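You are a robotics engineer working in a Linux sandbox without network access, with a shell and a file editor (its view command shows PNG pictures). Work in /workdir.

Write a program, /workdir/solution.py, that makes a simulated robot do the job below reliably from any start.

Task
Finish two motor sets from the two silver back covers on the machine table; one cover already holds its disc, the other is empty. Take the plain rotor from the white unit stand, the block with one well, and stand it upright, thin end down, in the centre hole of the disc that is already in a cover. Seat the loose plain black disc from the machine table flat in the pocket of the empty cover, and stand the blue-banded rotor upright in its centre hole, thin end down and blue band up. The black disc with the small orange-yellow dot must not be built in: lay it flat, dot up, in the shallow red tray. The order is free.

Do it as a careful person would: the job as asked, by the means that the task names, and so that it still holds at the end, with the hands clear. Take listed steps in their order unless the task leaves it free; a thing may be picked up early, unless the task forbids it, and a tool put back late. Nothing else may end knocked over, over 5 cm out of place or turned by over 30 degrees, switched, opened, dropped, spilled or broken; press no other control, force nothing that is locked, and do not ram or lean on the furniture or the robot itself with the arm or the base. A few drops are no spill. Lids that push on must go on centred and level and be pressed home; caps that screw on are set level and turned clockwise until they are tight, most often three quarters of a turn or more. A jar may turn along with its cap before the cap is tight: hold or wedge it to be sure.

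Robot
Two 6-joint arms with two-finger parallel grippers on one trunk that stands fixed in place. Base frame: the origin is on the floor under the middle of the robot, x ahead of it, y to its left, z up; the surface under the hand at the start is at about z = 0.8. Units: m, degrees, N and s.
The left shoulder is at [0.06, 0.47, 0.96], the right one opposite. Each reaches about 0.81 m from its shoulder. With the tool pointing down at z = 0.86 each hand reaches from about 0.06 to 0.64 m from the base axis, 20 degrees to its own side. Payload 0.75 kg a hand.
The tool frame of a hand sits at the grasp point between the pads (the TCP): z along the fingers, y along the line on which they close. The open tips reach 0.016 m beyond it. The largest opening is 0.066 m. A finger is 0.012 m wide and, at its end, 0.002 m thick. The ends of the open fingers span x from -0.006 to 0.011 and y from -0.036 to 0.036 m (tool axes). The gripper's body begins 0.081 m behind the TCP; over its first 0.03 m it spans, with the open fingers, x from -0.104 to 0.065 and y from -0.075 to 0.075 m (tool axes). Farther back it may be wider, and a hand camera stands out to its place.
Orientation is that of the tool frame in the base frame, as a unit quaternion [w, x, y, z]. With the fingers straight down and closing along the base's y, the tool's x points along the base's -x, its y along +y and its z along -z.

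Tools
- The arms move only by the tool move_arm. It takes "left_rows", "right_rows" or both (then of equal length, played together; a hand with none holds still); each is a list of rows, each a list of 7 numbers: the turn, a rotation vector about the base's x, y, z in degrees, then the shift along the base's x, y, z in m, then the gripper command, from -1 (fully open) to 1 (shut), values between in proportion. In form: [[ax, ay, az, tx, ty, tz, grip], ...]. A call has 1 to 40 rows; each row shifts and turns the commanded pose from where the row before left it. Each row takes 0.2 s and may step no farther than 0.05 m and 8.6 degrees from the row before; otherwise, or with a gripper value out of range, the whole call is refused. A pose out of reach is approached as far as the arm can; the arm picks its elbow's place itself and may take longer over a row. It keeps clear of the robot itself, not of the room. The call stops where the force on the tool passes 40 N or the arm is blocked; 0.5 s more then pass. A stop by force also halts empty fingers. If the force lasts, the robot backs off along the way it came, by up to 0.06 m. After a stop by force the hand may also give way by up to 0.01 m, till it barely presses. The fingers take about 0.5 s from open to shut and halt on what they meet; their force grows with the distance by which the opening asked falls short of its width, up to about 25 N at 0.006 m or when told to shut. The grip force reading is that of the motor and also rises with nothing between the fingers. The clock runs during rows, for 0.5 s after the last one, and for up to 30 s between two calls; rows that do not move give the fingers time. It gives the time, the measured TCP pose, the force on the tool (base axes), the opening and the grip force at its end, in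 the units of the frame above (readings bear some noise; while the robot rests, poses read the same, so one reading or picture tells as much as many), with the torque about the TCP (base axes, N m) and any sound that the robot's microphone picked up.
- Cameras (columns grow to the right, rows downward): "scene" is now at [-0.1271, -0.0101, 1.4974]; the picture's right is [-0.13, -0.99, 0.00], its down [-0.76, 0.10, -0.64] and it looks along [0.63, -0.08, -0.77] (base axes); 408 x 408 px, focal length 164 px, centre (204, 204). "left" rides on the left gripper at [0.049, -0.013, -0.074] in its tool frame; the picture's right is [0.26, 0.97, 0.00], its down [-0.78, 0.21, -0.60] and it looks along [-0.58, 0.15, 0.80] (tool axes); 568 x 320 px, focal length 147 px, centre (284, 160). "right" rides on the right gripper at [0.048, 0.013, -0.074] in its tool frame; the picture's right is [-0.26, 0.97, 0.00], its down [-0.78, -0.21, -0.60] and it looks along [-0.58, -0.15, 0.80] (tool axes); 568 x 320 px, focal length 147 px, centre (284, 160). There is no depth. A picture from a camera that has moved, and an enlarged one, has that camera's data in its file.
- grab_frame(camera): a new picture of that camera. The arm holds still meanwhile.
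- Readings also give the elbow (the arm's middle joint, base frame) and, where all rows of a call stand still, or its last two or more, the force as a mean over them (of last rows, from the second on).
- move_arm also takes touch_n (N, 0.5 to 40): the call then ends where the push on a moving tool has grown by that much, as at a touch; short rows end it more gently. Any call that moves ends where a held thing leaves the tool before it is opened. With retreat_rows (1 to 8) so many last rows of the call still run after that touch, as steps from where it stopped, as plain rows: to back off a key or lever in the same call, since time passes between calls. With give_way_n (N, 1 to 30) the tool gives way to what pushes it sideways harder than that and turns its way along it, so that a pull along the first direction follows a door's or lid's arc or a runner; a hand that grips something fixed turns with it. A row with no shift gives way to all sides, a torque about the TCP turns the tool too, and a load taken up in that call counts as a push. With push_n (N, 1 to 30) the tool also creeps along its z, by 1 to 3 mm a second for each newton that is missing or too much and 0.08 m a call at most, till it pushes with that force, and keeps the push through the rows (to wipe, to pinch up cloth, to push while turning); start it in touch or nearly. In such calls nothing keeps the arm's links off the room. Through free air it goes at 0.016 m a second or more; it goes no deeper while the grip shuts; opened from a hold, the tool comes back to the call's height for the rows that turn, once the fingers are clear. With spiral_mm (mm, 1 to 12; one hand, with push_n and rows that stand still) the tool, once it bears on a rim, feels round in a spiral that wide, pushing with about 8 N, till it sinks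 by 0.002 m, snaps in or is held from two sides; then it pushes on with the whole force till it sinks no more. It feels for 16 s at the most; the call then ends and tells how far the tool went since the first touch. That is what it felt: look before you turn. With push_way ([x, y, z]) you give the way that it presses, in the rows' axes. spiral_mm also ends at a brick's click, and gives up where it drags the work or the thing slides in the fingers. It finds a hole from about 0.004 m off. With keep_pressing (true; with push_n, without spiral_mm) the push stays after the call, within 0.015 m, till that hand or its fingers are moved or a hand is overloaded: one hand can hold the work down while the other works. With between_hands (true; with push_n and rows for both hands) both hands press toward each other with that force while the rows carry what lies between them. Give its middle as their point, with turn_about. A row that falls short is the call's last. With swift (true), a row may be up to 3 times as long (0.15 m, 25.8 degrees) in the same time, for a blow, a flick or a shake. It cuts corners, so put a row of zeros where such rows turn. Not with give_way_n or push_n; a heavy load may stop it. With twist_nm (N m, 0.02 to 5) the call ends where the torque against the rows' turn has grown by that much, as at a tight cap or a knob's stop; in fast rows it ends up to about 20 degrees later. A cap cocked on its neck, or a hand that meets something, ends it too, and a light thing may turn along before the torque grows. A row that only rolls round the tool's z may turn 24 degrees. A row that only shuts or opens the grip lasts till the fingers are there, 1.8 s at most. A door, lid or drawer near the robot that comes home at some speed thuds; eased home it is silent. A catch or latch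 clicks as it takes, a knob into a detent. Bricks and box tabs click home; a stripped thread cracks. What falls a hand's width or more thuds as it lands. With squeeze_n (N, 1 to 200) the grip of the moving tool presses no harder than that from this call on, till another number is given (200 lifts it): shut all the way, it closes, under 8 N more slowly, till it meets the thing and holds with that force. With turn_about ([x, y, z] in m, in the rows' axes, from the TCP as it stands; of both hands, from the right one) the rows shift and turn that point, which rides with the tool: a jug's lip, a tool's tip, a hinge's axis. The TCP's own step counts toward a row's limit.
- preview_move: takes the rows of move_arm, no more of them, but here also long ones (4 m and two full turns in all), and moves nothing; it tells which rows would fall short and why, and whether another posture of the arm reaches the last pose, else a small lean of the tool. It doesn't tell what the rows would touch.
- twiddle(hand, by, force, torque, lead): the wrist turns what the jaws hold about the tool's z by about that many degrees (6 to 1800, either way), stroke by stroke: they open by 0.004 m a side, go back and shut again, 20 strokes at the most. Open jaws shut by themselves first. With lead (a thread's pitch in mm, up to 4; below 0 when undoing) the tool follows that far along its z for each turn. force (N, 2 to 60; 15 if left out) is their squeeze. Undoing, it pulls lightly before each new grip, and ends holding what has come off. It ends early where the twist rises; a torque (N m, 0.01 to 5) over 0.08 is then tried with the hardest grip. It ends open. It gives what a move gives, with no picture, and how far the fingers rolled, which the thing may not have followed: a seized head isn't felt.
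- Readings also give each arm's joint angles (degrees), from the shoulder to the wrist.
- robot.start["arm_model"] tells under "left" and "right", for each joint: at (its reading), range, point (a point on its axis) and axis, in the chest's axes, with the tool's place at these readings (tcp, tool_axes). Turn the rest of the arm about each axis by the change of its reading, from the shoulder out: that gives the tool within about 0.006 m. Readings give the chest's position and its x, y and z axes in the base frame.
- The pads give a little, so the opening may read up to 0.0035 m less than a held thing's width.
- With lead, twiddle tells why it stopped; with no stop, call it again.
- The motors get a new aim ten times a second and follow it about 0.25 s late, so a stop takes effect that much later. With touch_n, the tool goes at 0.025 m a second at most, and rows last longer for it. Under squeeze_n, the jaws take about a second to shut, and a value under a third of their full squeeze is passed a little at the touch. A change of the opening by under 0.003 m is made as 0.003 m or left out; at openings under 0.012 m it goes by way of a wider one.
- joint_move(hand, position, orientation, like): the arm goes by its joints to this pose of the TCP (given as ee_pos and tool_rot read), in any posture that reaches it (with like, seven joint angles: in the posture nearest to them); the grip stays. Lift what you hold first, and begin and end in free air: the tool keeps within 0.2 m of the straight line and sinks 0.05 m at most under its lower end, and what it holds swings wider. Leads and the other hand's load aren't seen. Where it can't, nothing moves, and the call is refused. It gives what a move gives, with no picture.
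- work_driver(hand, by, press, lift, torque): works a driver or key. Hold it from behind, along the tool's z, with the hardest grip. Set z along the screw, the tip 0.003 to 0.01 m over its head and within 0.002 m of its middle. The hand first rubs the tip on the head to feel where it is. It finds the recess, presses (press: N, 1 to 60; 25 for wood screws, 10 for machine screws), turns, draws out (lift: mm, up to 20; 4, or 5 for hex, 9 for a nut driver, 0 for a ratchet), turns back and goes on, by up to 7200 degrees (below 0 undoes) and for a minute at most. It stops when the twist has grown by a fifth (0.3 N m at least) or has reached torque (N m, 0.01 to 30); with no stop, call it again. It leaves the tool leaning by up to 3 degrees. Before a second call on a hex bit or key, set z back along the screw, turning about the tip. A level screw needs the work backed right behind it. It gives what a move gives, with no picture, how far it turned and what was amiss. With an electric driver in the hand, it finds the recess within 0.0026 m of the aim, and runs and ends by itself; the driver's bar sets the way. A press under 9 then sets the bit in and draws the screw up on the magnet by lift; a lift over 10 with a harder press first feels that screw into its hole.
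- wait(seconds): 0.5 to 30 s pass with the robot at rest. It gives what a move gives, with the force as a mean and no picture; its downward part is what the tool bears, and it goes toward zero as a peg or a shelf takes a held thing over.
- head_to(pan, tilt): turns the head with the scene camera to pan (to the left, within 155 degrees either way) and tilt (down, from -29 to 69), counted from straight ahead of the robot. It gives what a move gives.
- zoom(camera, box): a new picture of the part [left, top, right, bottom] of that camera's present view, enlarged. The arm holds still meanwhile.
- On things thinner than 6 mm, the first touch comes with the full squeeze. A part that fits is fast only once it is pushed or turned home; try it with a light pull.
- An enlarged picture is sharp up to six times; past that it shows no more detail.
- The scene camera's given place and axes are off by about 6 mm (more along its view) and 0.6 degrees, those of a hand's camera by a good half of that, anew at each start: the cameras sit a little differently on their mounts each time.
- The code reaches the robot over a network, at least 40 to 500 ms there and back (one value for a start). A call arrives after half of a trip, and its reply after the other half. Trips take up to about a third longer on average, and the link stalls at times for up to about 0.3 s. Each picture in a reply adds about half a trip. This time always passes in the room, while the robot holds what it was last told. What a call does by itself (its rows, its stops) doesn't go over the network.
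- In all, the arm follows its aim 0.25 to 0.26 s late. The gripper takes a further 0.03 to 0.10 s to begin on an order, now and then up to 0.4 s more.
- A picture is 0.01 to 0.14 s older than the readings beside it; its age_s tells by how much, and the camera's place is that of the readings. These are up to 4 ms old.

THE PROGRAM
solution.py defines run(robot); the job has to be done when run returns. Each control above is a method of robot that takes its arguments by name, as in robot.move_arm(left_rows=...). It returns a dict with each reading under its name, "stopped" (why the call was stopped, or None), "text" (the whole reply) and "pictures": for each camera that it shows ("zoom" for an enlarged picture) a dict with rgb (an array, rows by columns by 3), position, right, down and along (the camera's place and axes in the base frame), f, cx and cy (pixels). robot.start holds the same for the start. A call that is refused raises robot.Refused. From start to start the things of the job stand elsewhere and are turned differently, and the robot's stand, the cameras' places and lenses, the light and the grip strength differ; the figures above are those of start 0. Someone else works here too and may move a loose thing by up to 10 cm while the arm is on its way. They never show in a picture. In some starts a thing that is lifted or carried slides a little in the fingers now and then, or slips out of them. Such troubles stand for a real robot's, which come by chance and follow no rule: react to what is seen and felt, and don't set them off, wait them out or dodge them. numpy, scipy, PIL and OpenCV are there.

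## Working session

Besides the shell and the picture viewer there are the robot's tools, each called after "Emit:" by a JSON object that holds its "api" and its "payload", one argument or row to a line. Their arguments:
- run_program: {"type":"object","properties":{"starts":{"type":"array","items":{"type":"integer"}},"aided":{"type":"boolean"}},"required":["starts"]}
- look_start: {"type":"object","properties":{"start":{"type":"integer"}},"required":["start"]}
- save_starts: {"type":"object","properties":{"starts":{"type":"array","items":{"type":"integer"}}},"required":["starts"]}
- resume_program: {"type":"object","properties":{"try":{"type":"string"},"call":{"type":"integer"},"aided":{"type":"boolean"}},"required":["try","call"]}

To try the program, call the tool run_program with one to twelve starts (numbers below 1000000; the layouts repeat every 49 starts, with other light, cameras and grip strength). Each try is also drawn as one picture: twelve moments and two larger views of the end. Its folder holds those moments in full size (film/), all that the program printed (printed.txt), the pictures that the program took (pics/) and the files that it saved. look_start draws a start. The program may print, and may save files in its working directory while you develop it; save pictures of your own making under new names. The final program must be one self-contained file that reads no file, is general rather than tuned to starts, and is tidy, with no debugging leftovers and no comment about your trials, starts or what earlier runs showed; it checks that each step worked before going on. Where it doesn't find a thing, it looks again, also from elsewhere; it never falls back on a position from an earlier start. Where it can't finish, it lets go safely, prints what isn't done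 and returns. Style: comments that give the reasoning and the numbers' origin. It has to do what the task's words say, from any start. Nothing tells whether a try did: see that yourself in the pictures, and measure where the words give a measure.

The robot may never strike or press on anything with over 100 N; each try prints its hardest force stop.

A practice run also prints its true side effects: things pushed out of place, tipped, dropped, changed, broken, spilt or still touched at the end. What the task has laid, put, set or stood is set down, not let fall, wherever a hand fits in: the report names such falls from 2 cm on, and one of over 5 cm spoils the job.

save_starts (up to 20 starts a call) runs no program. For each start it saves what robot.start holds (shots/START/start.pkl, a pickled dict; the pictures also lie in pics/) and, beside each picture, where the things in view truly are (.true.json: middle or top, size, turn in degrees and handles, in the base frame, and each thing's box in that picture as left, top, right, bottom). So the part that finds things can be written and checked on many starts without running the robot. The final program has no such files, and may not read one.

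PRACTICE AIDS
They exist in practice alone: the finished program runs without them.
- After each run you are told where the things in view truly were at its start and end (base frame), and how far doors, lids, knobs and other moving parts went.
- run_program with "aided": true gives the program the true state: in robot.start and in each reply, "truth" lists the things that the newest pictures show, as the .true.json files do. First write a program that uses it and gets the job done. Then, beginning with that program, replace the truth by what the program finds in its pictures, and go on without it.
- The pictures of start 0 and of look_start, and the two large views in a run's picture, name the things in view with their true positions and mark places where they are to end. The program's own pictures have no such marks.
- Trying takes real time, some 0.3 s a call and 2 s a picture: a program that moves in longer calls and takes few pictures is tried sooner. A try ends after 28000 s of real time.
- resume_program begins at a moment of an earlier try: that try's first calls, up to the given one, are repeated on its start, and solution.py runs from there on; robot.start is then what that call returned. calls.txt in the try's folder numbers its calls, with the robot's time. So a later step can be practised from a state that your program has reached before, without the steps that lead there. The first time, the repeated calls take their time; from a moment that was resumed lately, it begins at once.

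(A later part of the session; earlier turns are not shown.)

```bash
cd /workdir; ls -R runs/003_start0; head -c 3500 runs/003_start0/printed.txt; echo; grep -n "short\|allow\|reach" runs/003_start0/printed.txt | cut -c1-900; cat runs/003_start0/calls.txt | cut -c1-200
```

```text
runs/003_start0:
calls.txt
film
film.png
pics
printed.txt
solution.py

runs/003_start0/film:
00_0s.png
01_0s.png
02_0s.png
03_5s.png
04_5s.png
05_5s.png
06_5s.png
07_5s.png
08_5s.png
09_7s.png
10_7s.png
11_7s.png

runs/003_start0/pics:
000_left.json
000_left.png
000_right.json
000_right.png
000_scene.json
000_scene.png
001_zoom.json
001_zoom.png
002_zoom.json
002_zoom.png
003_zoom.json
003_zoom.png
004_zoom.json
004_zoom.png
007_right.json
007_right.png
008_zoom.json
008_zoom.png
009_zoom.json
009_zoom.png
010_zoom.json
010_zoom.png
011_zoom.json
011_zoom.png
/workdir/runs/003_start0 ['.link', 'solution.py', 'printed.txt', 'pics']
['Refused', 'start']
[{'name': 'rotor', 'centre': [0.477, 0.065, 0.912], 'size': [0.04, 0.04, 0.16], 'yaw': -90.0, 'tilt': 0, 'foot_top_z': [0.832, 0.992]}, {'name': 'inertia disc bore', 'top': [0.415, 0.23, 0.798], 'size': [0.014, 0.014], 'yaw': -102.0}, {'name': 'inertia disc', 'centre': [0.358, -0.09, 0.804], 'size': [0.059, 0.059, 0.009], 'yaw': -128.0, 'tilt': 0, 'foot_top_z': [0.8, 0.809]}, {'name': 'back cover pocket', 'top': [0.466, -0.138, 0.813], 'size': [0.063, 0.063], 'yaw': -85.0}, {'name': 'blue banded rotor', 'centre': [0.455, -0.253, 0.82], 'size': [0.04, 0.04, 0.16], 'yaw': -90.0, 'tilt': 90, 'foot_top_z': [0.797, 0.843]}, {'name': 'inertia disc bore', 'top': [0.358, -0.09, 0.785], 'size': [0.014, 0.014], 'yaw': 55.0}, {'name': 'test disc', 'centre': [0.353, 0.067, 0.806], 'size': [0.059, 0.059, 0.012], 'yaw': 76.0, 'tilt': 0, 'foot_top_z': [0.8, 0.811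]}, {'name': 'red reject tray', 'top': [0.658, -0.267, 0.803], 'size': [0.152, 0.142], 'yaw': 90.0}, {'name': 'white unit stand', 'centre': [0.477, 0.065, 0.834], 'size': [0.11, 0.11, 0.068], 'yaw': -90.0, 'tilt': 0, 'foot_top_z': [0.8, 0.868]}, {'name': 'inertia disc', 'centre': [0.415, 0.23, 0.817], 'size': [0.059, 0.059, 0.009], 'yaw': -90.0, 'tilt': 0, 'foot_top_z': [0.813, 0.822]}, {'name': 'back cover', 'centre': [0.415, 0.23, 0.812], 'size': [0.08, 0.08, 0.024], 'yaw': -90.0, 'tilt': 0, 'foot_top_z': [0.8, 0.824]}, {'name': 'back cover', 'centre': [0.466, -0.138, 0.812], 'size': [0.08, 0.08, 0.024], 'yaw': -83.0, 'tilt': 0, 'foot_top_z': [0.8, 0.824]}, {'name': 'press power switch', 'centre': [0.576, 0.25, 0.844], 'handles': [[0.576, 0.25, 0.849]], 'moves': 'turns', 'axis': [0.0, 0.0, -1.0], 'pivot': [0.576, 0.25, 0.832], 'now': 90.0, 'shut_open': [0.0, 90.0]}, {'name': 'red emergency stop', 'centre': [0.615, 0.195, 0.858], 'handles': [[0.615, 0.195, 0.858]], 'moves': 'slides', 'axis': [0.0, 0.0, -1.0], 'now': 0.0, 'shut_open': [0.0, 0.008]}, {'name': 'counter reset button', 'centre': [0.572, 0.3, 0.839], 'handles': [[0.572, 0.3, 0.843]], 'moves': 'slides', 'axis': [0.0, 0.0, -1.0], 'now': -0.0, 'shut_open': [0.0, 0.004]}, {'name': 'green rack', 'centre': [0.595, 0.01, 0.811], 'size': [0.22, 0.11, 0.022], 'yaw': -90.0, 'tilt': 0, 'foot_top_z': [0.8, 0.822]}]
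0.6473028659820557 6.00 times; it has an f, cx and cy of its own {'zoom': {'position': array([-0.1271, -0.0101,  1.4974]), 'right': array([-0.1256, -0.9921,  0.    ]), 'down': array([-0.7625,  0.0965, -0.6398]), 'along': array([ 0.6347, -0.0803, -0.7686]), 'f': 983.0, 'cx': 24.0, 'cy': 246.0, 'age_s': 0.02, 'rgb': (408, 408, 3)}}
1.2022449970245361 6.00 times; it has an f, cx and cy of its own {'zoom': {'position': array([-0.1271, -0.0101,  1.4974]), 'right': array([-0.1256, -0.9921,  0.    ]), 'down': array([-0.7625,  0.0965, -0.6398]), 'along': array([ 0.6347, -0.0803, -0.7686]), 'f': 983.0, 'cx': 384.0, 'cy': 288.0, 'age_s': 0.033, 'rgb': (408, 408, 3)}}
1.754347324371338 6.00 times; it has an f, cx and cy of its own {'zoom': {'position': array([-0.1271, -0.0101,  1.4974]), 'right': array([-0.1256, -0.9921,  0.    ]), 'down': array([-0.7625,  0.0965, -0.6398]), 'along': array([ 0.6347, -0.0803, -0.7686]), 'f': 983.0, 'cx': 564.0, 'cy': 156.0, 'age_s': 0.022, 'rgb': (408, 408, 3)}}
2.257319450378418 6.00 times; it has an f, cx and cy of its own {'zoom': {'position': array([-0.1271, -0.0101,  1.4974]), 'right': array([-0.1256, -0.9921,  0.
8:{'stopped': None, 'text': 'every row is in reach', 'every row is in reach': '', 'truth': [{'name': 'rotor', 'centre': [0.477, 0.065, 0.912], 'size': [0.04, 0.04, 0.16], 'yaw': -90.0, 'tilt': 0, 'foot_top_z': [0.832, 0.992]}, {'name': 'inertia disc bore', 'top': [0.415, 0.23, 0.798], 'size': [0.014, 0.014], 'yaw': -102.0}, {'name': 'inertia disc', 'centre': [0.358, -0.09, 0.804], 'size': [0.059, 0.059, 0.009], 'yaw': -128.0, 'tilt': 0, 'foot_top_z': [0.8, 0.809]}, {'name': 'back cover pocket', 'top': [0.466, -0.138, 0.813], 'size': [0.063, 0.063], 'yaw': -85.0}, {'name': 'blue banded rotor', 'centre': [0.455, -0.253, 0.82], 'size': [0.04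, 0.04, 0.16], 'yaw': -90.0, 'tilt': 90, 'foot_top_z': [0.797, 0.843]}, {'name': 'inertia disc bore', 'top': [0.358, -0.09, 0.785], 'size': [0.014, 0.014], 'yaw': 55.0}, {'name': 'test disc', 'centre': [0.353, 0.067, 0.806], 'size': [0.059, 0.059, 0.012]
26:right joints allow a turn about the tool's z of: [140.0, -200.0]
30:['stopped', 'text', 'clock', 'left_ee_pos', 'left_tool_rot', 'left_ft_force', 'left_wrist_torque', 'left_gripper_width', 'left_gripper_force', 'left_joint angles', 'left_elbow', 'right_ee_pos', 'right_tool_rot', 'right_ft_force', 'right_wrist_torque', 'right_gripper_width', 'right_gripper_force', 'right_joint angles', 'right_elbow', "right joints allow a turn about the tool's z of", 'chest position', 'chest axes', 'head pan, tilt', 'truth', 'pictures']
1 0.2 s zoom
2 0.6 s zoom
3 0.9 s zoom
4 1.3 s zoom
5 1.7 s preview_move
6 3.3 s move_arm
7 3.6 s grab_frame
8 4.0 s zoom
9 4.5 s zoom
10 4.9 s zoom
11 5.3 s zoom
12 6.7 s wait
```

```bash
cd /workdir; cat > dev/mont.py <<'E'
import sys
from PIL import Image, ImageDraw
def mont(files,out,cols=2,scale=1.0,label=True):
    ims=[Image.open(f).convert('RGB') for f in files]
    ims=[im.resize((int(im.width*scale),int(im.height*scale)),Image.LANCZOS) if scale!=1 else im for im in ims]
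    w=max(i.width for i in ims);h=max(i.height for i in ims)
    rows=(len(ims)+cols-1)//cols
    W=Image.new('RGB',(w*cols,h*rows))
    for k,im in enumerate(ims):
        if label: ImageDraw.Draw(im).text((3,3),files[k].split('/')[-1],fill=(255,255,0))
        W.paste(im,((k%cols)*w,(k//cols)*h))
    W.save(out)
if __name__=='__main__':
    mont(sys.argv[4:],sys.argv[1],int(sys.argv[2]),float(sys.argv[3]))
E
python3 dev/mont.py /tmp/a.png 2 1.5 runs/003_start0/pics/00[1-4]_zoom.png; python3 dev/mont.py /tmp/b.png 2 1.2 runs/003_start0/pics/007_right.png runs/003_start0/pics/00[89]_zoom.png runs/003_start0/pics/011_zoom.png
```

```text
(no output)
```

View /tmp/a.png

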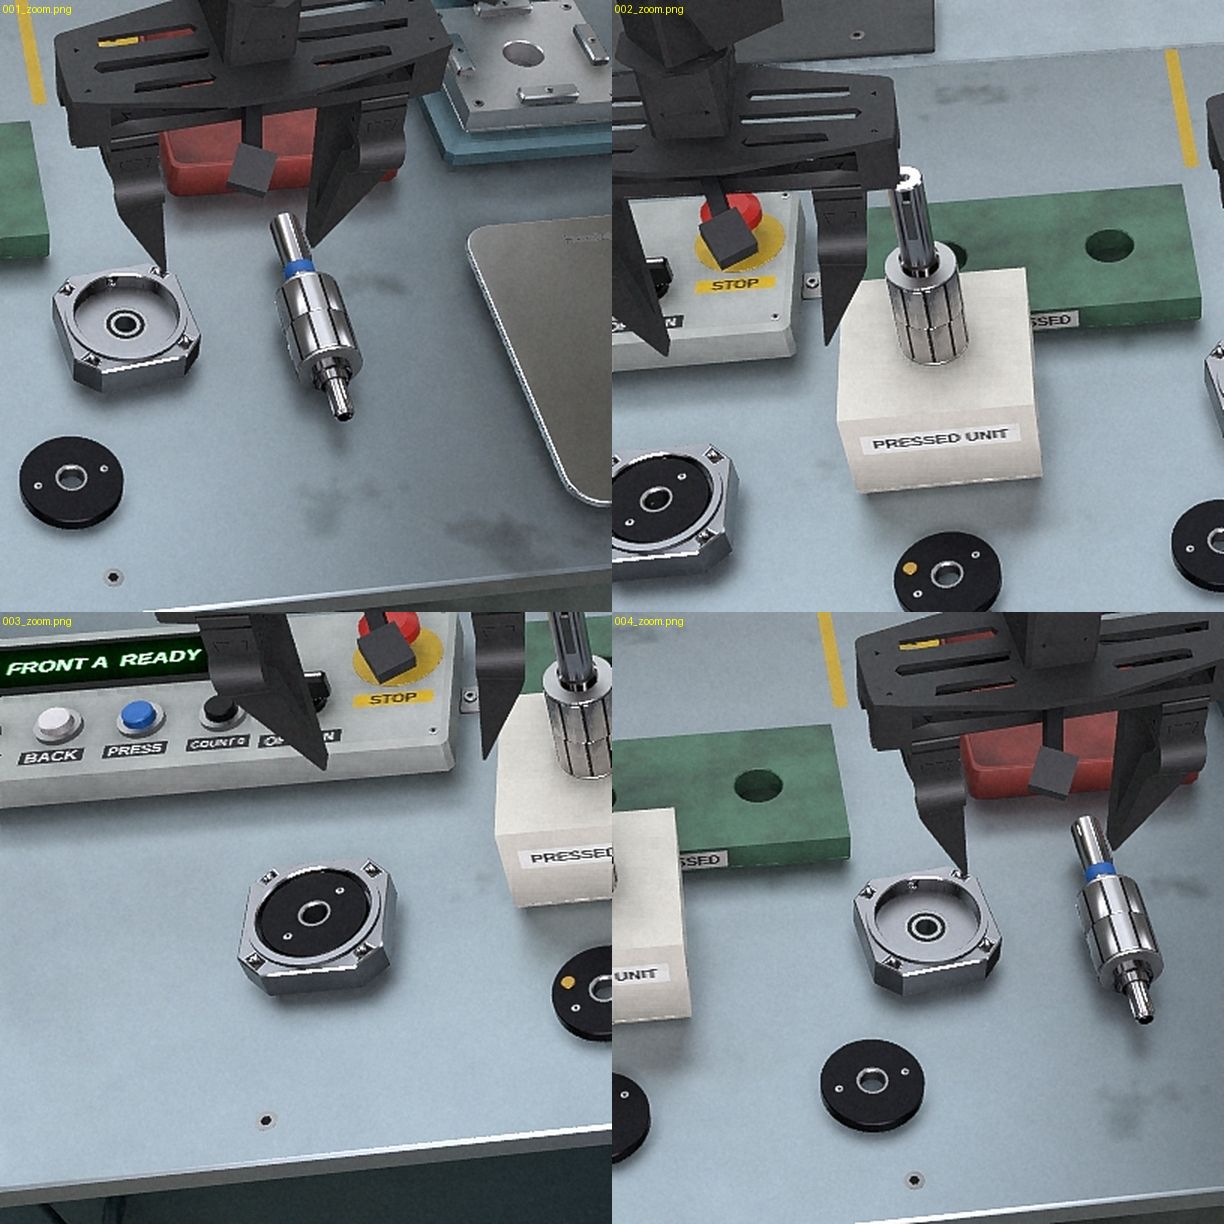

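View /tmp/b.png

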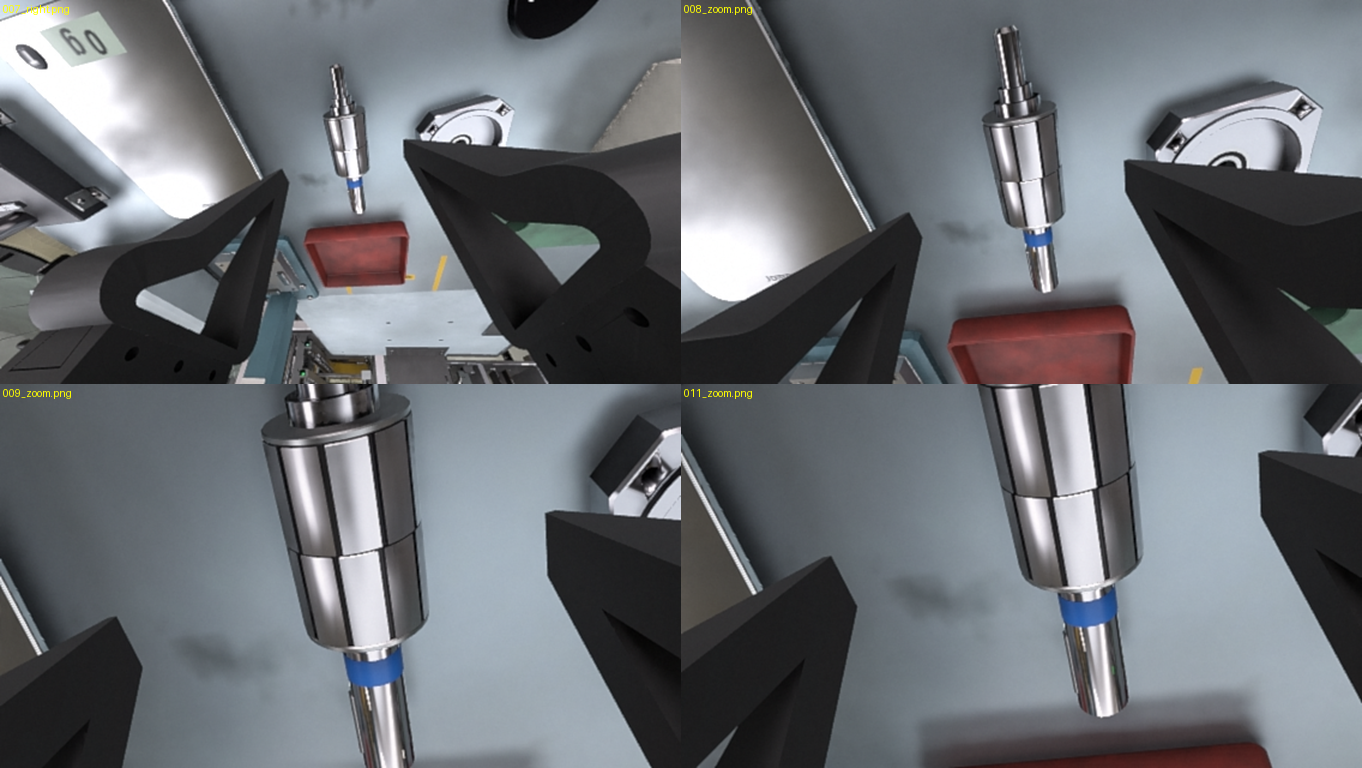

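View /workdir/runs/003_start0/film.png

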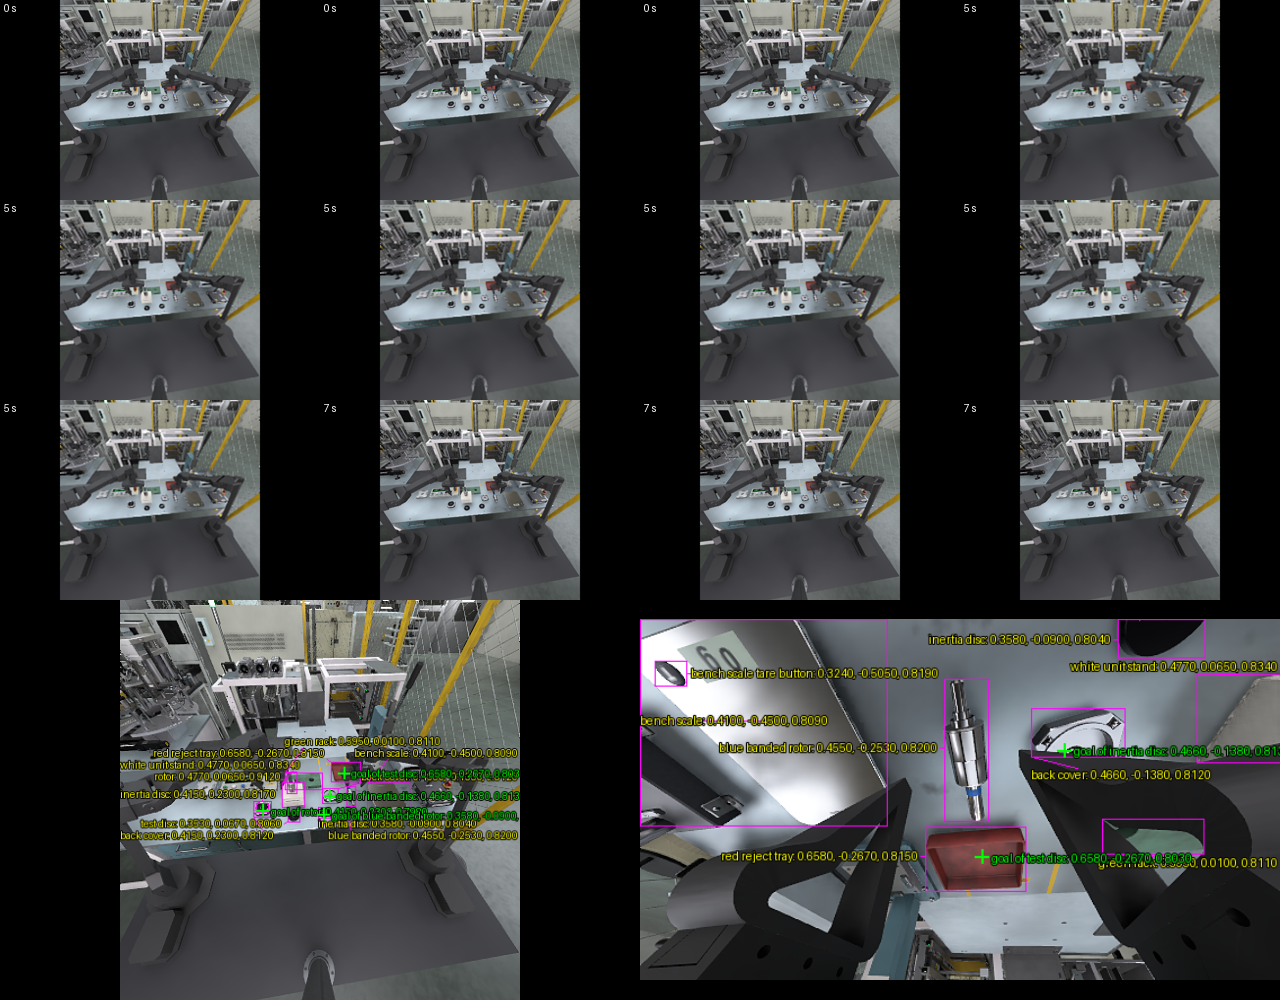

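```bash
cd /workdir; cat > dev/base.py <<'E'
import numpy as np, pickle
from scipy.spatial.transform import Rotation as Rot
def rv(v): return Rot.from_rotvec(v).as_matrix()
def logR(R): return Rot.from_matrix(R).as_rotvec()
def qmat(q): return Rot.from_quat([q[1],q[2],q[3],q[0]]).as_matrix()
def unit(v): v=np.asarray(v,float); return v/np.linalg.norm(v)
DOWN=np.diag([-1.,1.,-1.])
def attitude(yaw,lean,roll=0):
    "tool leaning by lean toward heading yaw (deg)"
    return rv([0,0,np.radians(yaw)])@rv([0,-np.radians(lean),0])@DOWN@rv([0,0,np.radians(roll)])
class Kin:
    J=[0,1,3,4,5,6]
    def __init__(s,start,side):
        m=start['arm_model'][side]
        c=np.array(start['chest position'])
        s.q0=np.radians(m['at'])[s.J]; s.rng=np.radians(m['range'])[s.J]
        s.pt=np.array(m['point'])[s.J]+c; s.ax=np.array([unit(m['axis'][j]) for j in s.J])
        s.p0=np.array(m['tcp'])+c
        u,_,vt=np.linalg.svd(np.array(m['tool_axes']).T); s.R0=u@vt
    def fk(s,q,jac=False):
        R=np.eye(3);t=np.zeros(3);A=[];P=[]
        for i in range(6):
            A.append(R@s.ax[i]);P.append(R@s.pt[i]+t)
            r=rv(s.ax[i]*(q[i]-s.q0[i])); t=R@(s.pt[i]-r@s.pt[i])+t; R=R@r
        p=R@s.p0+t
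        if jac:
            A=np.array(A);P=np.array(P)
            return p,R@s.R0,np.vstack([np.cross(A,p-P).T,A.T]),P
        return p,R@s.R0
    def ik(s,p,R,q):
        q=np.array(q,float)
        for it in range(60):
            p1,R1,J,_=s.fk(q,True)
            e=np.r_[p-p1,0.2*logR(R@R1.T)]; J=J*np.array([1,1,1,.2,.2,.2])[:,None]
            if np.linalg.norm(e)<1e-4: break
            d=J.T@np.linalg.solve(J@J.T+1e-4*np.eye(6),e)
            d*=min(1,0.3/np.abs(d).max())
            q=np.clip(q+d,s.rng[:,0],s.rng[:,1])
        return q,np.linalg.norm(e)
class Arm:
    def __init__(s,robot,side):
        s.robot=robot;s.side=side;s.grip=-1
        s.take(robot.start); s.cp,s.cR=s.p.copy(),s.R.copy()
    def take(s,r):
        s.r=r;s.p=np.array(r[s.side+'_ee_pos']);s.R=qmat(r[s.side+'_tool_rot']);s.q=np.radians(r[s.side+'_joint angles'])[Kin.J]
        s.w=r[s.side+'_gripper_width'];s.f=np.array(r[s.side+'_ft_force'])
    def go(s,p=None,R=None,step=0.03,astep=6,grip=None,still=0,**kw):
        p=s.cp if p is None else np.array(p,float); R=s.cR if R is None else R
        if grip is not None: s.grip=grip
        d=p-s.cp;w=np.degrees(logR(R@s.cR.T))
        n=max(1,int(np.ceil(max(np.linalg.norm(d)/step,np.linalg.norm(w)/astep))))
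        rows=[[*map(float,w/n),*map(float,d/n),s.grip]]*n+[[0,0,0,0,0,0,s.grip]]*still
        for i in range(0,len(rows),40):
            r=s.robot.move_arm(**{s.side+'_rows':rows[i:i+40]},**kw)
            if r['stopped']: print('stopped',r['stopped']);break
        s.cp,s.cR=p,R;s.take(r)
        return r
    def show(s,tag=''):
        print(tag,'t',s.r['clock'],'p',s.p,'err mm',np.round((s.p-s.cp)*1000,1),'deg',np.round(np.degrees(logR(s.R@s.cR.T)),2),'F',s.f,'w',s.w,'q',np.round(np.degrees(s.q),1))
def proj(p,X):
    d=np.array(X)-p['position']; z=d@p['along']
    return np.stack([p['cx']+p['f']*(d@p['right'])/z, p['cy']+p['f']*(d@p['down'])/z],-1)
def truth(r,name):
    return [t for t in r['truth'] if t['name']==name]
E
cat > solution.py <<'E'
import sys; sys.path.insert(0,'/workdir/dev')
from base import *
def run(robot):
    a=Arm(robot,'right')
    a.show('start')
    for i in range(3): a.go(); a.show('zero')
    a.go([0.40,-0.15,0.95],DOWN); a.show('go')
    for i in range(3): a.go(); a.show('zero')
    for i in range(3): a.take(robot.wait(seconds=1)); a.show('wait')
    for ax in range(3):
        for sg in (1,-1):
            for i in range(6):
                d=np.zeros(3);d[ax]=sg*0.001
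                a.go(a.cp+d); a.show(f'ax{ax} {sg}')
    for yaw,lean in [(45,30),(45,60),(45,85),(0,-30),(0,0)]:
        a.go([0.42,-0.2,0.98],attitude(yaw,lean)); a.show(f'{yaw} {lean}')
        a.take(robot.wait(seconds=2)); a.show('wait')
    for g in (0,0.5,1,-1):
        a.go(grip=g); a.show(f'grip {g}')
        robot.grab_frame(camera='right')
    print(a.r['text'])
E
```

```text
(no output)
```

Emit:
{"api": "run_program", "payload": {
  "starts": [1]
}}

```text
start 1: the program ran to its end; ended at 80 s after 64 calls; force stops 0; side effects: none; picture: runs/004_start1/film.png
truly, at the start (base frame, m): rotor middle [0.477, 0.015, 0.912], turned -90.0 degrees; inertia disc bore top [0.415, 0.18, 0.798], turned -102.0 degrees; inertia disc middle [0.308, -0.147, 0.804], turned 114.0 degrees; back cover pocket top [0.461, -0.1, 0.813], turned 173.0 degrees; blue banded rotor middle [0.455, -0.302, 0.82], turned -90.0 degrees; inertia disc bore top [0.308, -0.147, 0.785], turned -63.0 degrees; test disc middle [0.323, 0.053, 0.806], turned 171.0 degrees; red reject tray top [0.742, -0.263, 0.803], turned 2.0 degrees; bench scale middle [0.41, -0.5, 0.809], turned -90.0 degrees; back cover middle [0.461, -0.1, 0.812], turned 175.0 degrees; arbor press ram middle [0.66, -0.5, 1.123], slid to 0.0 (shut 0.0, open 0.039); bench scale tare button middle [0.324, -0.555, 0.819], slid to -0.0 (shut 0.0, open 0.002); top drawer middle [0.436, 0.576, 0.637], slid to 0.0 (shut 0.0, open 0.34); white unit stand middle [0.477, 0.015, 0.834], turned -90.0 degrees; arbor press lever middle [0.666, -0.545, 1.228], turned to -0.0 degrees (shut 0.0, open 90.0); green rack middle [0.595, -0.04, 0.811], turned -90.0 degrees
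truly, at the end (base frame, m): rotor middle [0.477, 0.015, 0.912], turned -90.0 degrees; inertia disc bore top [0.415, 0.18, 0.798], turned -102.0 degrees; inertia disc middle [0.308, -0.147, 0.804], turned 114.0 degrees; back cover pocket top [0.461, -0.1, 0.813], turned 173.0 degrees; blue banded rotor middle [0.455, -0.302, 0.82], turned -90.0 degrees; inertia disc bore top [0.308, -0.147, 0.785], turned -63.0 degrees; test disc middle [0.323, 0.053, 0.806], turned 171.0 degrees; red reject tray top [0.742, -0.263, 0.803], turned 2.0 degrees; back cover middle [0.461, -0.1, 0.812], turned 175.0 degrees; white unit stand middle [0.477, 0.015, 0.834], turned -90.0 degrees; green rack middle [0.595, -0.04, 0.811], turned -90.0 degrees; bench scale middle [0.41, -0.5, 0.809], turned -90.0 degrees; red reject tray middle [0.742, -0.263, 0.815], turned 2.0 degrees; top drawer middle [0.436, 0.576, 0.637], slid to 0.0 (shut 0.0, open 0.34); inertia disc middle [0.415, 0.18, 0.817], turned -90.0 degrees; arbor press ram middle [0.66, -0.5, 1.123], slid to 0.0 (shut 0.0, open 0.039)
truly, parts that move: arbor press ram slides from 0 (shut) to 39 (open) mm: 0 at the start, 0 to 0 on the way, 0 at the end; bench scale tare button slides from 0 (shut) to 2 (open) mm: -0 at the start, -0 to -0 on the way, -0 at the end; top drawer slides from 0 (shut) to 340 (open) mm: 0 at the start, 0 to 0 on the way, 0 at the end; arbor press lever turns from 0 (shut) to 90 (open) degrees: -0 at the start, -0 to -0 on the way, -0 at the end; red emergency stop slides from 0 (shut) to 8 (open) mm: 0 at the start, 0 to 0 on the way, 0 at the end
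25.2]
45 85 t 61.5 p [ 0.4197 -0.1999  0.9856] err mm [-0.3  0.1  5.6] deg [ 0.52 -0.21  0.72] F [2.2 1.8 7.6] w 0.066 q [  30.     6.   140.8  160.4   53.6 -169.1]
wait t 64.3 p [ 0.4196 -0.2012  0.9845] err mm [-0.4 -1.2  4.5] deg [ 0.56 -0.11  0.61] F [0.5 2.2 8. ] w 0.066 q [  29.9    6.1  141.   160.4   54.  -169.1]
0 -30 t 66.6 p [ 0.4168 -0.2035  0.9656] err mm [ -3.2  -3.5 -14.4] deg [ 32.32 -76.3   20.41] F [ 0.9  1.  -3. ] w 0.066 q [ 33.9  -2.9 128.9  77.9   6.5 -69.6]
wait t 69.4 p [ 0.4174 -0.2031  0.9671] err mm [ -2.6  -3.1 -12.9] deg [ 32.25 -76.56  20.58] F [ 2.7  0.7 -3.2] w 0.066 q [ 33.9  -2.9 128.8  77.7   6.5 -69.6]
0 0 t 70.4 p [ 0.4179 -0.2015  0.9687] err mm [ -2.1  -1.5 -11.3] deg [ 24.26 -48.41  27.51] F [ 4.7  3.2 -2.8] w 0.066 q [ 34.2  -3.  128.7  81.5   6.  -74.1]
wait t 73.2 p [ 0.4185 -0.2016  0.9701] err mm [-1.5 -1.6 -9.9] deg [ 24.64 -48.56  27.16] F [ 5.2  3.6 -1.2] w 0.066 q [ 34.2  -3.  128.7  82.8   5.9 -74.9]
grip 0 t 74.4 p [ 0.419  -0.2009  0.9712] err mm [-1.  -0.9 -8.8] deg [ 24.52 -48.93  27.29] F [ 7.4  4.1 -2.2] w 0.033 q [ 34.2  -3.1 128.7  85.4   5.9 -77.8]
grip 0.5 t 76.0 p [ 0.4191 -0.2008  0.9717] err mm [-0.9 -0.8 -8.3] deg [ 24.66 -49.07  27.3 ] F [ 7.1  4.5 -1.7] w 0.017 q [ 34.2  -3.1 128.7  86.4   5.9 -78.8]
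grip 1 t 77.7 p [ 0.4194 -0.2008  0.9727] err mm [-0.6 -0.8 -7.3] deg [ 24.67 -49.33  27.31] F [ 9.2  7.8 -2.3] w 0.0 q [ 34.2  -3.1 128.7  88.9   5.9 -81.4]
grip -1 t 79.5 p [ 0.4189 -0.2021  0.9714] err mm [-1.1 -2.1 -8.6] deg [ 24.51 -48.79  27.04] F [ 4.9  2.4 -1.4] w 0.0658 q [ 34.2  -3.2 128.7  83.6   5.7 -75.8]
clock: 79.5
left_ee_pos: [0.3692, 0.6591, 0.9957]
left_tool_rot: [-0.015, -0.001, 1.0, -0.01]
left_ft_force: [-0.1, 0.2, -0.2]
left_mean force: [0.11, -0.24, -0.13]
left_wrist_torque: [0.01, -0.04, 0.01]
left_gripper_width: 0.066
left_gripper_force: 0.1
left_joint angles: [-31.5, 3.1, 0.0, 98.7, 0.1, 80.3, -31.5]
left_elbow: [0.1249, 0.5101, 1.2562]
right_ee_pos: [0.4189, -0.2021, 0.9714]
right_tool_rot: [0.406, -0.225, 0.862, 0.204]
right_ft_force: [4.9, 2.4, -1.4]
right_mean force: [6.4, 3.14, -2.7]
right_wrist_torque: [0.19, 0.2, 0.23]
right_gripper_width: 0.0658
right_gripper_force: 0.1
right_joint angles: [34.2, -3.2, 0.0, 128.7, 83.6, 5.7, -75.8]
right_elbow: [0.095, -0.446, 1.263]
right joints allow a turn about the tool's z of: [260.0, -100.0]
chest position: [-0.0, -0.0001, 0.96]
chest axes: [[1.0, 0.0, 0.0], [0.0, 1.0, 0.0], [0.0, 0.0, 1.0]]
head pan, tilt: [-11.2, 56.3]
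```

```bash
cd /workdir; head -56 runs/004_start1/printed.txt | cut -c1-170
```

```text
start t 0.0 p [ 0.3943 -0.2994  1.0586] err mm [0. 0. 0.] deg [0. 0. 0.] F [-1.  -0.3 -0.2] w 0.066 q [27.   3.4 86.2  0.1 91.  26.8]
zero t 0.9 p [ 0.3945 -0.2997  1.0587] err mm [ 0.2 -0.3  0.1] deg [-0.11 -0.    0.  ] F [-0.8 -1.  -2.4] w 0.066 q [27.   3.4 86.2  0.  91.  26.8]
zero t 1.9 p [ 0.3945 -0.2996  1.0587] err mm [ 0.2 -0.2  0.1] deg [-0.11 -0.    0.  ] F [-0.4 -0.3 -1.7] w 0.066 q [27.   3.4 86.1  0.  91.  26.8]
zero t 2.9 p [ 0.3945 -0.2996  1.0587] err mm [ 0.2 -0.2  0.1] deg [-0.11 -0.    0.  ] F [-0.6 -0.1 -1.3] w 0.066 q [27.   3.4 86.1  0.  91.  26.8]
go t 5.1 p [ 0.3965 -0.1557  0.9525] err mm [-3.5 -5.7  2.5] deg [-0.34  0.23 -0.11] F [-12.9 -12.5  -2.5] w 0.066 q [43.1 22.2 79.9 -0.1 78.3 43.2]
zero t 6.1 p [ 0.3971 -0.1545  0.9527] err mm [-2.9 -4.5  2.7] deg [-0.23  0.11 -0.11] F [-12.8 -11.8  -2.5] w 0.066 q [43.2 22.3 79.7 -0.1 78.3 43.3]
zero t 7.1 p [ 0.3972 -0.1542  0.9529] err mm [-2.8 -4.2  2.9] deg [-0.23  0.   -0.11] F [-11.  -11.   -2.4] w 0.066 q [43.2 22.3 79.6 -0.1 78.2 43.3]
zero t 8.1 p [ 0.3974 -0.154   0.953 ] err mm [-2.6 -4.   3. ] deg [-0.23  0.   -0.11] F [-10.4 -10.6  -1.6] w 0.066 q [43.2 22.4 79.6 -0.1 78.2 43.3]
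wait t 9.9 p [ 0.3975 -0.1537  0.9531] err mm [-2.5 -3.7  3.1] deg [-0.23  0.   -0.11] F [ -9.4 -10.3  -0.3] w 0.066 q [43.2 22.4 79.5 -0.1 78.2 43.3]
wait t 11.7 p [ 0.3976 -0.1534  0.9532] err mm [-2.4 -3.4  3.2] deg [-0.11 -0.11 -0.11] F [-8.4 -8.2 -0.3] w 0.066 q [43.2 22.4 79.4 -0.1 78.2 43.3]
wait t 13.4 p [ 0.3978 -0.1531  0.953 ] err mm [-2.2 -3.1  3. ] deg [-0.11 -0.11 -0.11] F [-6.7 -6.9  0.2] w 0.066 q [43.2 22.5 79.4 -0.1 78.2 43.3]
ax0 1 t 14.4 p [ 0.3979 -0.153   0.9526] err mm [-3.1 -3.   2.6] deg [-0.11 -0.11 -0.11] F [-11.   -9.8  -0.3] w 0.066 q [43.2 22.5 79.4 -0.1 78.2 43.3]
ax0 1 t 15.4 p [ 0.3981 -0.1528  0.9515] err mm [-3.9 -2.8  1.5] deg [-0.23  0.   -0.11] F [-12.2 -11.6  -1.4] w 0.066 q [43.2 22.7 79.3 -0.1 78.2 43.3]
ax0 1 t 16.4 p [ 0.3985 -0.1523  0.9512] err mm [-4.5 -2.3  1.2] deg [-0.23  0.   -0.11] F [-14.7 -12.5  -2.5] w 0.066 q [43.2 22.8 79.1 -0.1 78.2 43.3]
ax0 1 t 17.4 p [ 0.3993 -0.1526  0.9512] err mm [-4.7 -2.6  1.2] deg [-0.23  0.   -0.11] F [-12.4 -10.6  -1.4] w 0.066 q [43.2 22.9 79.1 -0.1 78.2 43.3]
ax0 1 t 18.4 p [ 0.4009 -0.1518  0.9509] err mm [-4.1 -1.8  0.9] deg [-0.11 -0.11 -0.11] F [-14.4 -13.3  -2.4] w 0.066 q [43.1 23.2 78.7 -0.1 78.2 43.2]
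ax0 1 t 19.4 p [ 0.403  -0.1518  0.951 ] err mm [-3.  -1.8  1. ] deg [-0.11 -0.23 -0.11] F [-14.1 -12.3  -4.1] w 0.066 q [42.9 23.4 78.3 -0.1 78.2 43. ]
ax0 -1 t 20.4 p [ 0.4032 -0.1517  0.9511] err mm [-1.8 -1.7  1.1] deg [-0.11 -0.23 -0.11] F [-6.1 -5.2 -0.7] w 0.066 q [42.9 23.4 78.3 -0.1 78.2 43. ]
ax0 -1 t 21.4 p [ 0.4032 -0.1517  0.951 ] err mm [-0.8 -1.7  1. ] deg [-0.11 -0.23 -0.11] F [1.7 0.2 4. ] w 0.066 q [42.9 23.4 78.3 -0.1 78.2 43. ]
ax0 -1 t 22.4 p [ 0.4031 -0.1518  0.9508] err mm [ 0.1 -1.8  0.8] deg [-0.11 -0.23 -0.11] F [1.1 0.1 3. ] w 0.066 q [42.9 23.5 78.3 -0.1 78.2 43. ]
ax0 -1 t 23.4 p [ 0.4023 -0.1517  0.9501] err mm [ 0.3 -1.7  0.1] deg [-0.11 -0.11 -0.11] F [6.5 4.9 6.5] w 0.066 q [43.  23.5 78.4 -0.1 78.2 43.1]
ax0 -1 t 24.4 p [ 0.4019 -0.1515  0.9498] err mm [ 0.9 -1.5 -0.2] deg [-0.23 -0.11 -0.11] F [6.3 4.7 4.4] w 0.066 q [43.  23.5 78.4 -0.1 78.2 43.1]
ax0 -1 t 25.4 p [ 0.4002 -0.1515  0.9485] err mm [ 0.2 -1.5 -1.5] deg [-0.34  0.11 -0.11] F [7.8 7.1 4.5] w 0.066 q [43.2 23.5 78.7 -0.1 78.2 43.3]
ax1 1 t 26.4 p [ 0.3994 -0.1508  0.9482] err mm [-0.6 -1.8 -1.8] deg [-0.34  0.11 -0.11] F [4.9 3.8 2.9] w 0.066 q [43.3 23.5 78.8 -0.1 78.2 43.4]
ax1 1 t 27.4 p [ 0.399  -0.1504  0.9481] err mm [-1.  -2.4 -1.9] deg [-0.34  0.11 -0.11] F [-3.5 -4.9 -0.8] w 0.066 q [43.4 23.5 78.8 -0.1 78.2 43.5]
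ax1 1 t 28.4 p [ 0.3987 -0.1498  0.9483] err mm [-1.3 -2.8 -1.7] deg [-0.34  0.11 -0.23] F [-4.  -3.7 -1.6] w 0.066 q [43.4 23.5 78.8 -0.1 78.2 43.6]
ax1 1 t 29.4 p [ 0.3987 -0.1496  0.9483] err mm [-1.3 -3.6 -1.7] deg [-0.34  0.11 -0.23] F [-5.7 -6.6 -0.1] w 0.066 q [43.5 23.5 78.7 -0.2 78.2 43.6]
ax1 1 t 30.4 p [ 0.3979 -0.1488  0.9485] err mm [-2.1 -3.8 -1.5] deg [-0.34  0.11 -0.23] F [-7.3 -7.7 -2.2] w 0.066 q [43.6 23.5 78.7 -0.2 78.2 43.8]
ax1 1 t 31.4 p [ 0.3985 -0.1476  0.9498] err mm [-1.5 -3.6 -0.2] deg [-0.23 -0.11 -0.23] F [-13.4 -13.9  -4.5] w 0.066 q [43.7 23.5 78.4 -0.2 78.2 43.9]
ax1 -1 t 32.4 p [ 0.3986 -0.1474  0.9499] err mm [-1.4 -2.4 -0.1] deg [-0.11 -0.11 -0.23] F [-4.2 -3.6  0.7] w 0.066 q [43.7 23.5 78.4 -0.2 78.2 43.9]
ax1 -1 t 33.4 p [ 0.3986 -0.1473  0.9498] err mm [-1.4 -1.3 -0.2] deg [-0.23 -0.11 -0.23] F [0.9 0.8 2.8] w 0.066 q [43.7 23.5 78.4 -0.2 78.2 43.9]
ax1 -1 t 34.4 p [ 0.3985 -0.1475  0.9494] err mm [-1.5 -0.5 -0.6] deg [-0.23 -0.11 -0.23] F [6.3 6.3 4.5] w 0.066 q [43.7 23.5 78.4 -0.2 78.2 43.9]
ax1 -1 t 35.4 p [ 0.3975 -0.1484  0.9481] err mm [-2.5 -0.4 -1.9] deg [-0.34  0.11 -0.23] F [5.9 7.3 4.4] w 0.066 q [43.7 23.5 78.7 -0.2 78.1 43.9]
ax1 -1 t 36.4 p [ 0.3982 -0.1496  0.9471] err mm [-1.8 -0.6 -2.9] deg [-0.34  0.23 -0.23] F [7.1 7.8 4.6] w 0.066 q [43.5 23.5 78.9 -0.2 78.  43.7]
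ax1 -1 t 37.4 p [ 0.3985 -0.1508  0.9461] err mm [-1.5 -0.8 -3.9] deg [-0.46  0.23 -0.11] F [8.3 9.2 4.2] w 0.066 q [43.4 23.5 79.1 -0.2 77.9 43.5]
ax2 1 t 38.4 p [ 0.3986 -0.1512  0.9459] err mm [-1.4 -1.2 -5.1] deg [-0.46  0.34 -0.23] F [7.5 8.2 3.8] w 0.066 q [43.3 23.5 79.1 -0.2 77.9 43.5]
ax2 1 t 39.4 p [ 0.3985 -0.1513  0.9459] err mm [-1.5 -1.3 -6.1] deg [-0.46  0.34 -0.23] F [-0.2 -1.2 -2.9] w 0.066 q [43.3 23.5 79.2 -0.2 77.9 43.5]
ax2 1 t 40.4 p [ 0.3977 -0.1521  0.9459] err mm [-2.3 -2.1 -7.1] deg [-0.69  0.46 -0.23] F [-6.1 -6.8 -4.9] w 0.066 q [43.3 23.5 79.1 -0.2 78.2 43.5]
ax2 1 t 41.4 p [ 0.3974 -0.1523  0.9462] err mm [-2.6 -2.3 -7.8] deg [-0.8   0.46 -0.23] F [-4.8 -3.1 -4.8] w 0.066 q [43.3 23.5 79.1 -0.2 78.4 43.5]
ax2 1 t 42.5 p [ 0.3978 -0.1524  0.9465] err mm [-2.2 -2.4 -8.5] deg [-0.8   0.57 -0.23] F [-5.  -3.5 -5.7] w 0.066 q [43.3 23.5 79.1 -0.2 78.5 43.5]
ax2 1 t 43.5 p [ 0.3979 -0.1524  0.9485] err mm [-2.1 -2.4 -7.5] deg [-0.92  0.57 -0.23] F [-7.5 -6.7 -6.8] w 0.066 q [43.3 23.5 78.7 -0.2 78.9 43.5]
ax2 -1 t 44.5 p [ 0.398  -0.1524  0.9488] err mm [-2.  -2.4 -6.2] deg [-0.92  0.57 -0.23] F [ 0.5  0.  -1.5] w 0.066 q [43.3 23.5 78.6 -0.2 79.  43.5]
ax2 -1 t 45.5 p [ 0.398  -0.1523  0.9489] err mm [-2.  -2.3 -5.1] deg [-0.8   0.57 -0.23] F [-0.6 -0.6 -1.3] w 0.066 q [43.3 23.5 78.6 -0.2 78.9 43.5]
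ax2 -1 t 46.5 p [ 0.3984 -0.1519  0.949 ] err mm [-1.6 -1.9 -4. ] deg [-0.8   0.46 -0.23] F [ 1.7 -0.4  0. ] w 0.066 q [43.3 23.5 78.6 -0.2 78.8 43.5]
ax2 -1 t 47.5 p [ 0.3986 -0.1513  0.949 ] err mm [-1.4 -1.3 -3. ] deg [-0.57  0.34 -0.23] F [4.6 4.2 2.1] w 0.066 q [43.3 23.5 78.6 -0.2 78.6 43.5]
ax2 -1 t 48.5 p [ 0.399  -0.1513  0.9482] err mm [-1.  -1.3 -2.8] deg [-0.46  0.23 -0.23] F [9.5 7.3 4.1] w 0.066 q [43.3 23.5 78.7 -0.2 78.3 43.5]
ax2 -1 t 49.5 p [ 0.3991 -0.1512  0.948 ] err mm [-0.9 -1.2 -2. ] deg [-0.46  0.23 -0.23] F [6.2 6.1 5. ] w 0.066 q [43.3 23.5 78.8 -0.2 78.2 43.5]
45 30 t 52.1 p [ 0.4185 -0.1987  0.9694] err mm [ -1.5   1.3 -10.6] deg [-0.46  1.35  0.09] F [13.5 10.4 -0.1] w 0.066 q [ 34.6   3.3 108.5   8.7  40.3 -15.6]
wait t 54.9 p [ 0.4187 -0.1997  0.9692] err mm [ -1.3   0.3 -10.8] deg [-0.35  1.39  0.12] F [ 9.1  7.7 -2.8] w 0.066 q [ 34.5   3.2 108.7   8.9  40.2 -15.8]
45 60 t 56.9 p [ 0.4186 -0.2     0.9726] err mm [-1.4  0.  -7.4] deg [-0.88  1.05  0.68] F [12.   8.4 -2.1] w 0.066 q [  31.6   -2.6  130.9  116.8   13.5 -124.8]
wait t 59.7 p [ 0.4185 -0.2005  0.9726] err mm [-1.5 -0.5 -7.4] deg [-0.4   1.31  0.2 ] F [10.1  7.6 -2.5] w 0.066 q [  31.6   -2.6  131.1  117.9   13.6 -125.2]
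45 85 t 61.5 p [ 0.4197 -0.1999  0.9856] err mm [-0.3  0.1  5.6] deg [ 0.52 -0.21  0.72] F [2.2 1.8 7.6] w 0.066 q [  30.     6.   140.8  160.4   53.6 -169.1]
wait t 64.3 p [ 0.4196 -0.2012  0.9845] err mm [-0.4 -1.2  4.5] deg [ 0.56 -0.11  0.61] F [0.5 2.2 8. ] w 0.066 q [  29.9    6.1  141.   160.4   54.  -169.1]
0 -30 t 66.6 p [ 0.4168 -0.2035  0.9656] err mm [ -3.2  -3.5 -14.4] deg [ 32.32 -76.3   20.41] F [ 0.9  1.  -3. ] w 0.066 q [ 33.9  -2.9 128.9  77.9   6.5 -69.6]
wait t 69.4 p [ 0.4174 -0.2031  0.9671] err mm [ -2.6  -3.1 -12.9] deg [ 32.25 -76.56  20.58] F [ 2.7  0.7 -3.2] w 0.066 q [ 33.9  -2.9 128.8  77.7   6.5 -69.6]
0 0 t 70.4 p [ 0.4179 -0.2015  0.9687] err mm [ -2.1  -1.5 -11.3] deg [ 24.26 -48.41  27.51] F [ 4.7  3.2 -2.8] w 0.066 q [ 34.2  -3.  128.7  81.5   6.  -74.1]
```

```bash
cd /workdir; cat >> dev/base.py <<'E'
def zoom_at(robot,cam,pic,X,mag):
    h,w=pic['rgb'].shape[:2]
    u,v=proj(pic,X)
    if (np.array(X)-pic['position'])@pic['along']<0.02 or not(5<u<w-5 and 5<v<h-5): return None
    bw,bh=w/mag,h/mag
    l=np.clip(u-bw/2,0,w-bw);t=np.clip(v-bh/2,0,h-bh)
    return robot.zoom(camera=cam,box=[float(l),float(t),float(l+bw),float(t+bh)])['pictures']['zoom']
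E
cat > solution.py <<'E'
import sys; sys.path.insert(0,'/workdir/dev')
from base import *
def run(robot):
    a=Arm(robot,'right');l=Arm(robot,'left')
    T=robot.start['truth']
    l.go([0.3,0.55,1.08],DOWN)
    off=np.array(truth(robot.start,'rotor')[0]['centre'])-[0.477,0.065,0.912]
    marks=[np.array(t['centre']) for t in T if t['name'] in('test disc','inertia disc') and t['centre'][2]<0.81]
    marks.append(np.array([0.415,0.23,0.817])+off)
    marks+= [np.array(t['top']) for t in T if t['name']=='back cover pocket']
    data=[]
    poses=[((0.30,-0.15,0.98),0,0),((0.28,-0.10,0.92),0,0),((0.28,-0.10,0.88),0,0),((0.30,-0.13,0.88),0,0),((0.28,-0.10,0.88),0,0),((0.26,-0.07,0.88),0,0),((0.28,-0.10,0.88),0,0),
      ((0.28,-0.10,0.92),30,0),((0.28,-0.10,0.92),60,0),((0.28,-0.10,0.92),90,0),((0.28,-0.10,0.92),60,0),((0.28,-0.10,0.92),60,20),((0.28,-0.10,0.92),60,35),((0.28,-0.10,0.92),60,20),
      ((0.33,-0.20,0.92),60,20),((0.33,-0.20,0.92),45,40),((0.40,-0.25,0.92),60,0),((0.40,-0.25,0.92),90,20),((0.45,-0.25,0.92),110,10),((0.45,-0.25,0.98),110,0),((0.35,-0.25,0.98),30,-20),((0.30,-0.20,0.92),30,-20),((0.28,-0.05,0.92),45,0),((0.28,0.0,0.92),60,20),((0.28,-0.10,0.88),0,0)]
    for p,yaw,lean in poses:
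        a.go(np.array(p)+off*[1,1,0],attitude(yaw,lean),still=4); a.show()
        r=robot.grab_frame(camera='right');pic=r['pictures']['right']
        zs=[]
        for m in marks:
            d=(m-pic['position'])@pic['along']
            zs.append(zoom_at(robot,'right',pic,m,np.clip(d*14,1.5,4)))
        a.take(robot.wait(seconds=0.5))
        data.append(dict(pic=pic,zs=zs,p=a.p,R=a.R,q=a.q,cp=a.cp,cR=a.cR,f=a.f))
    pickle.dump(dict(marks=marks,data=data,start=robot.start),open('data.pkl','wb'))
E
```

```text
(no output)
```

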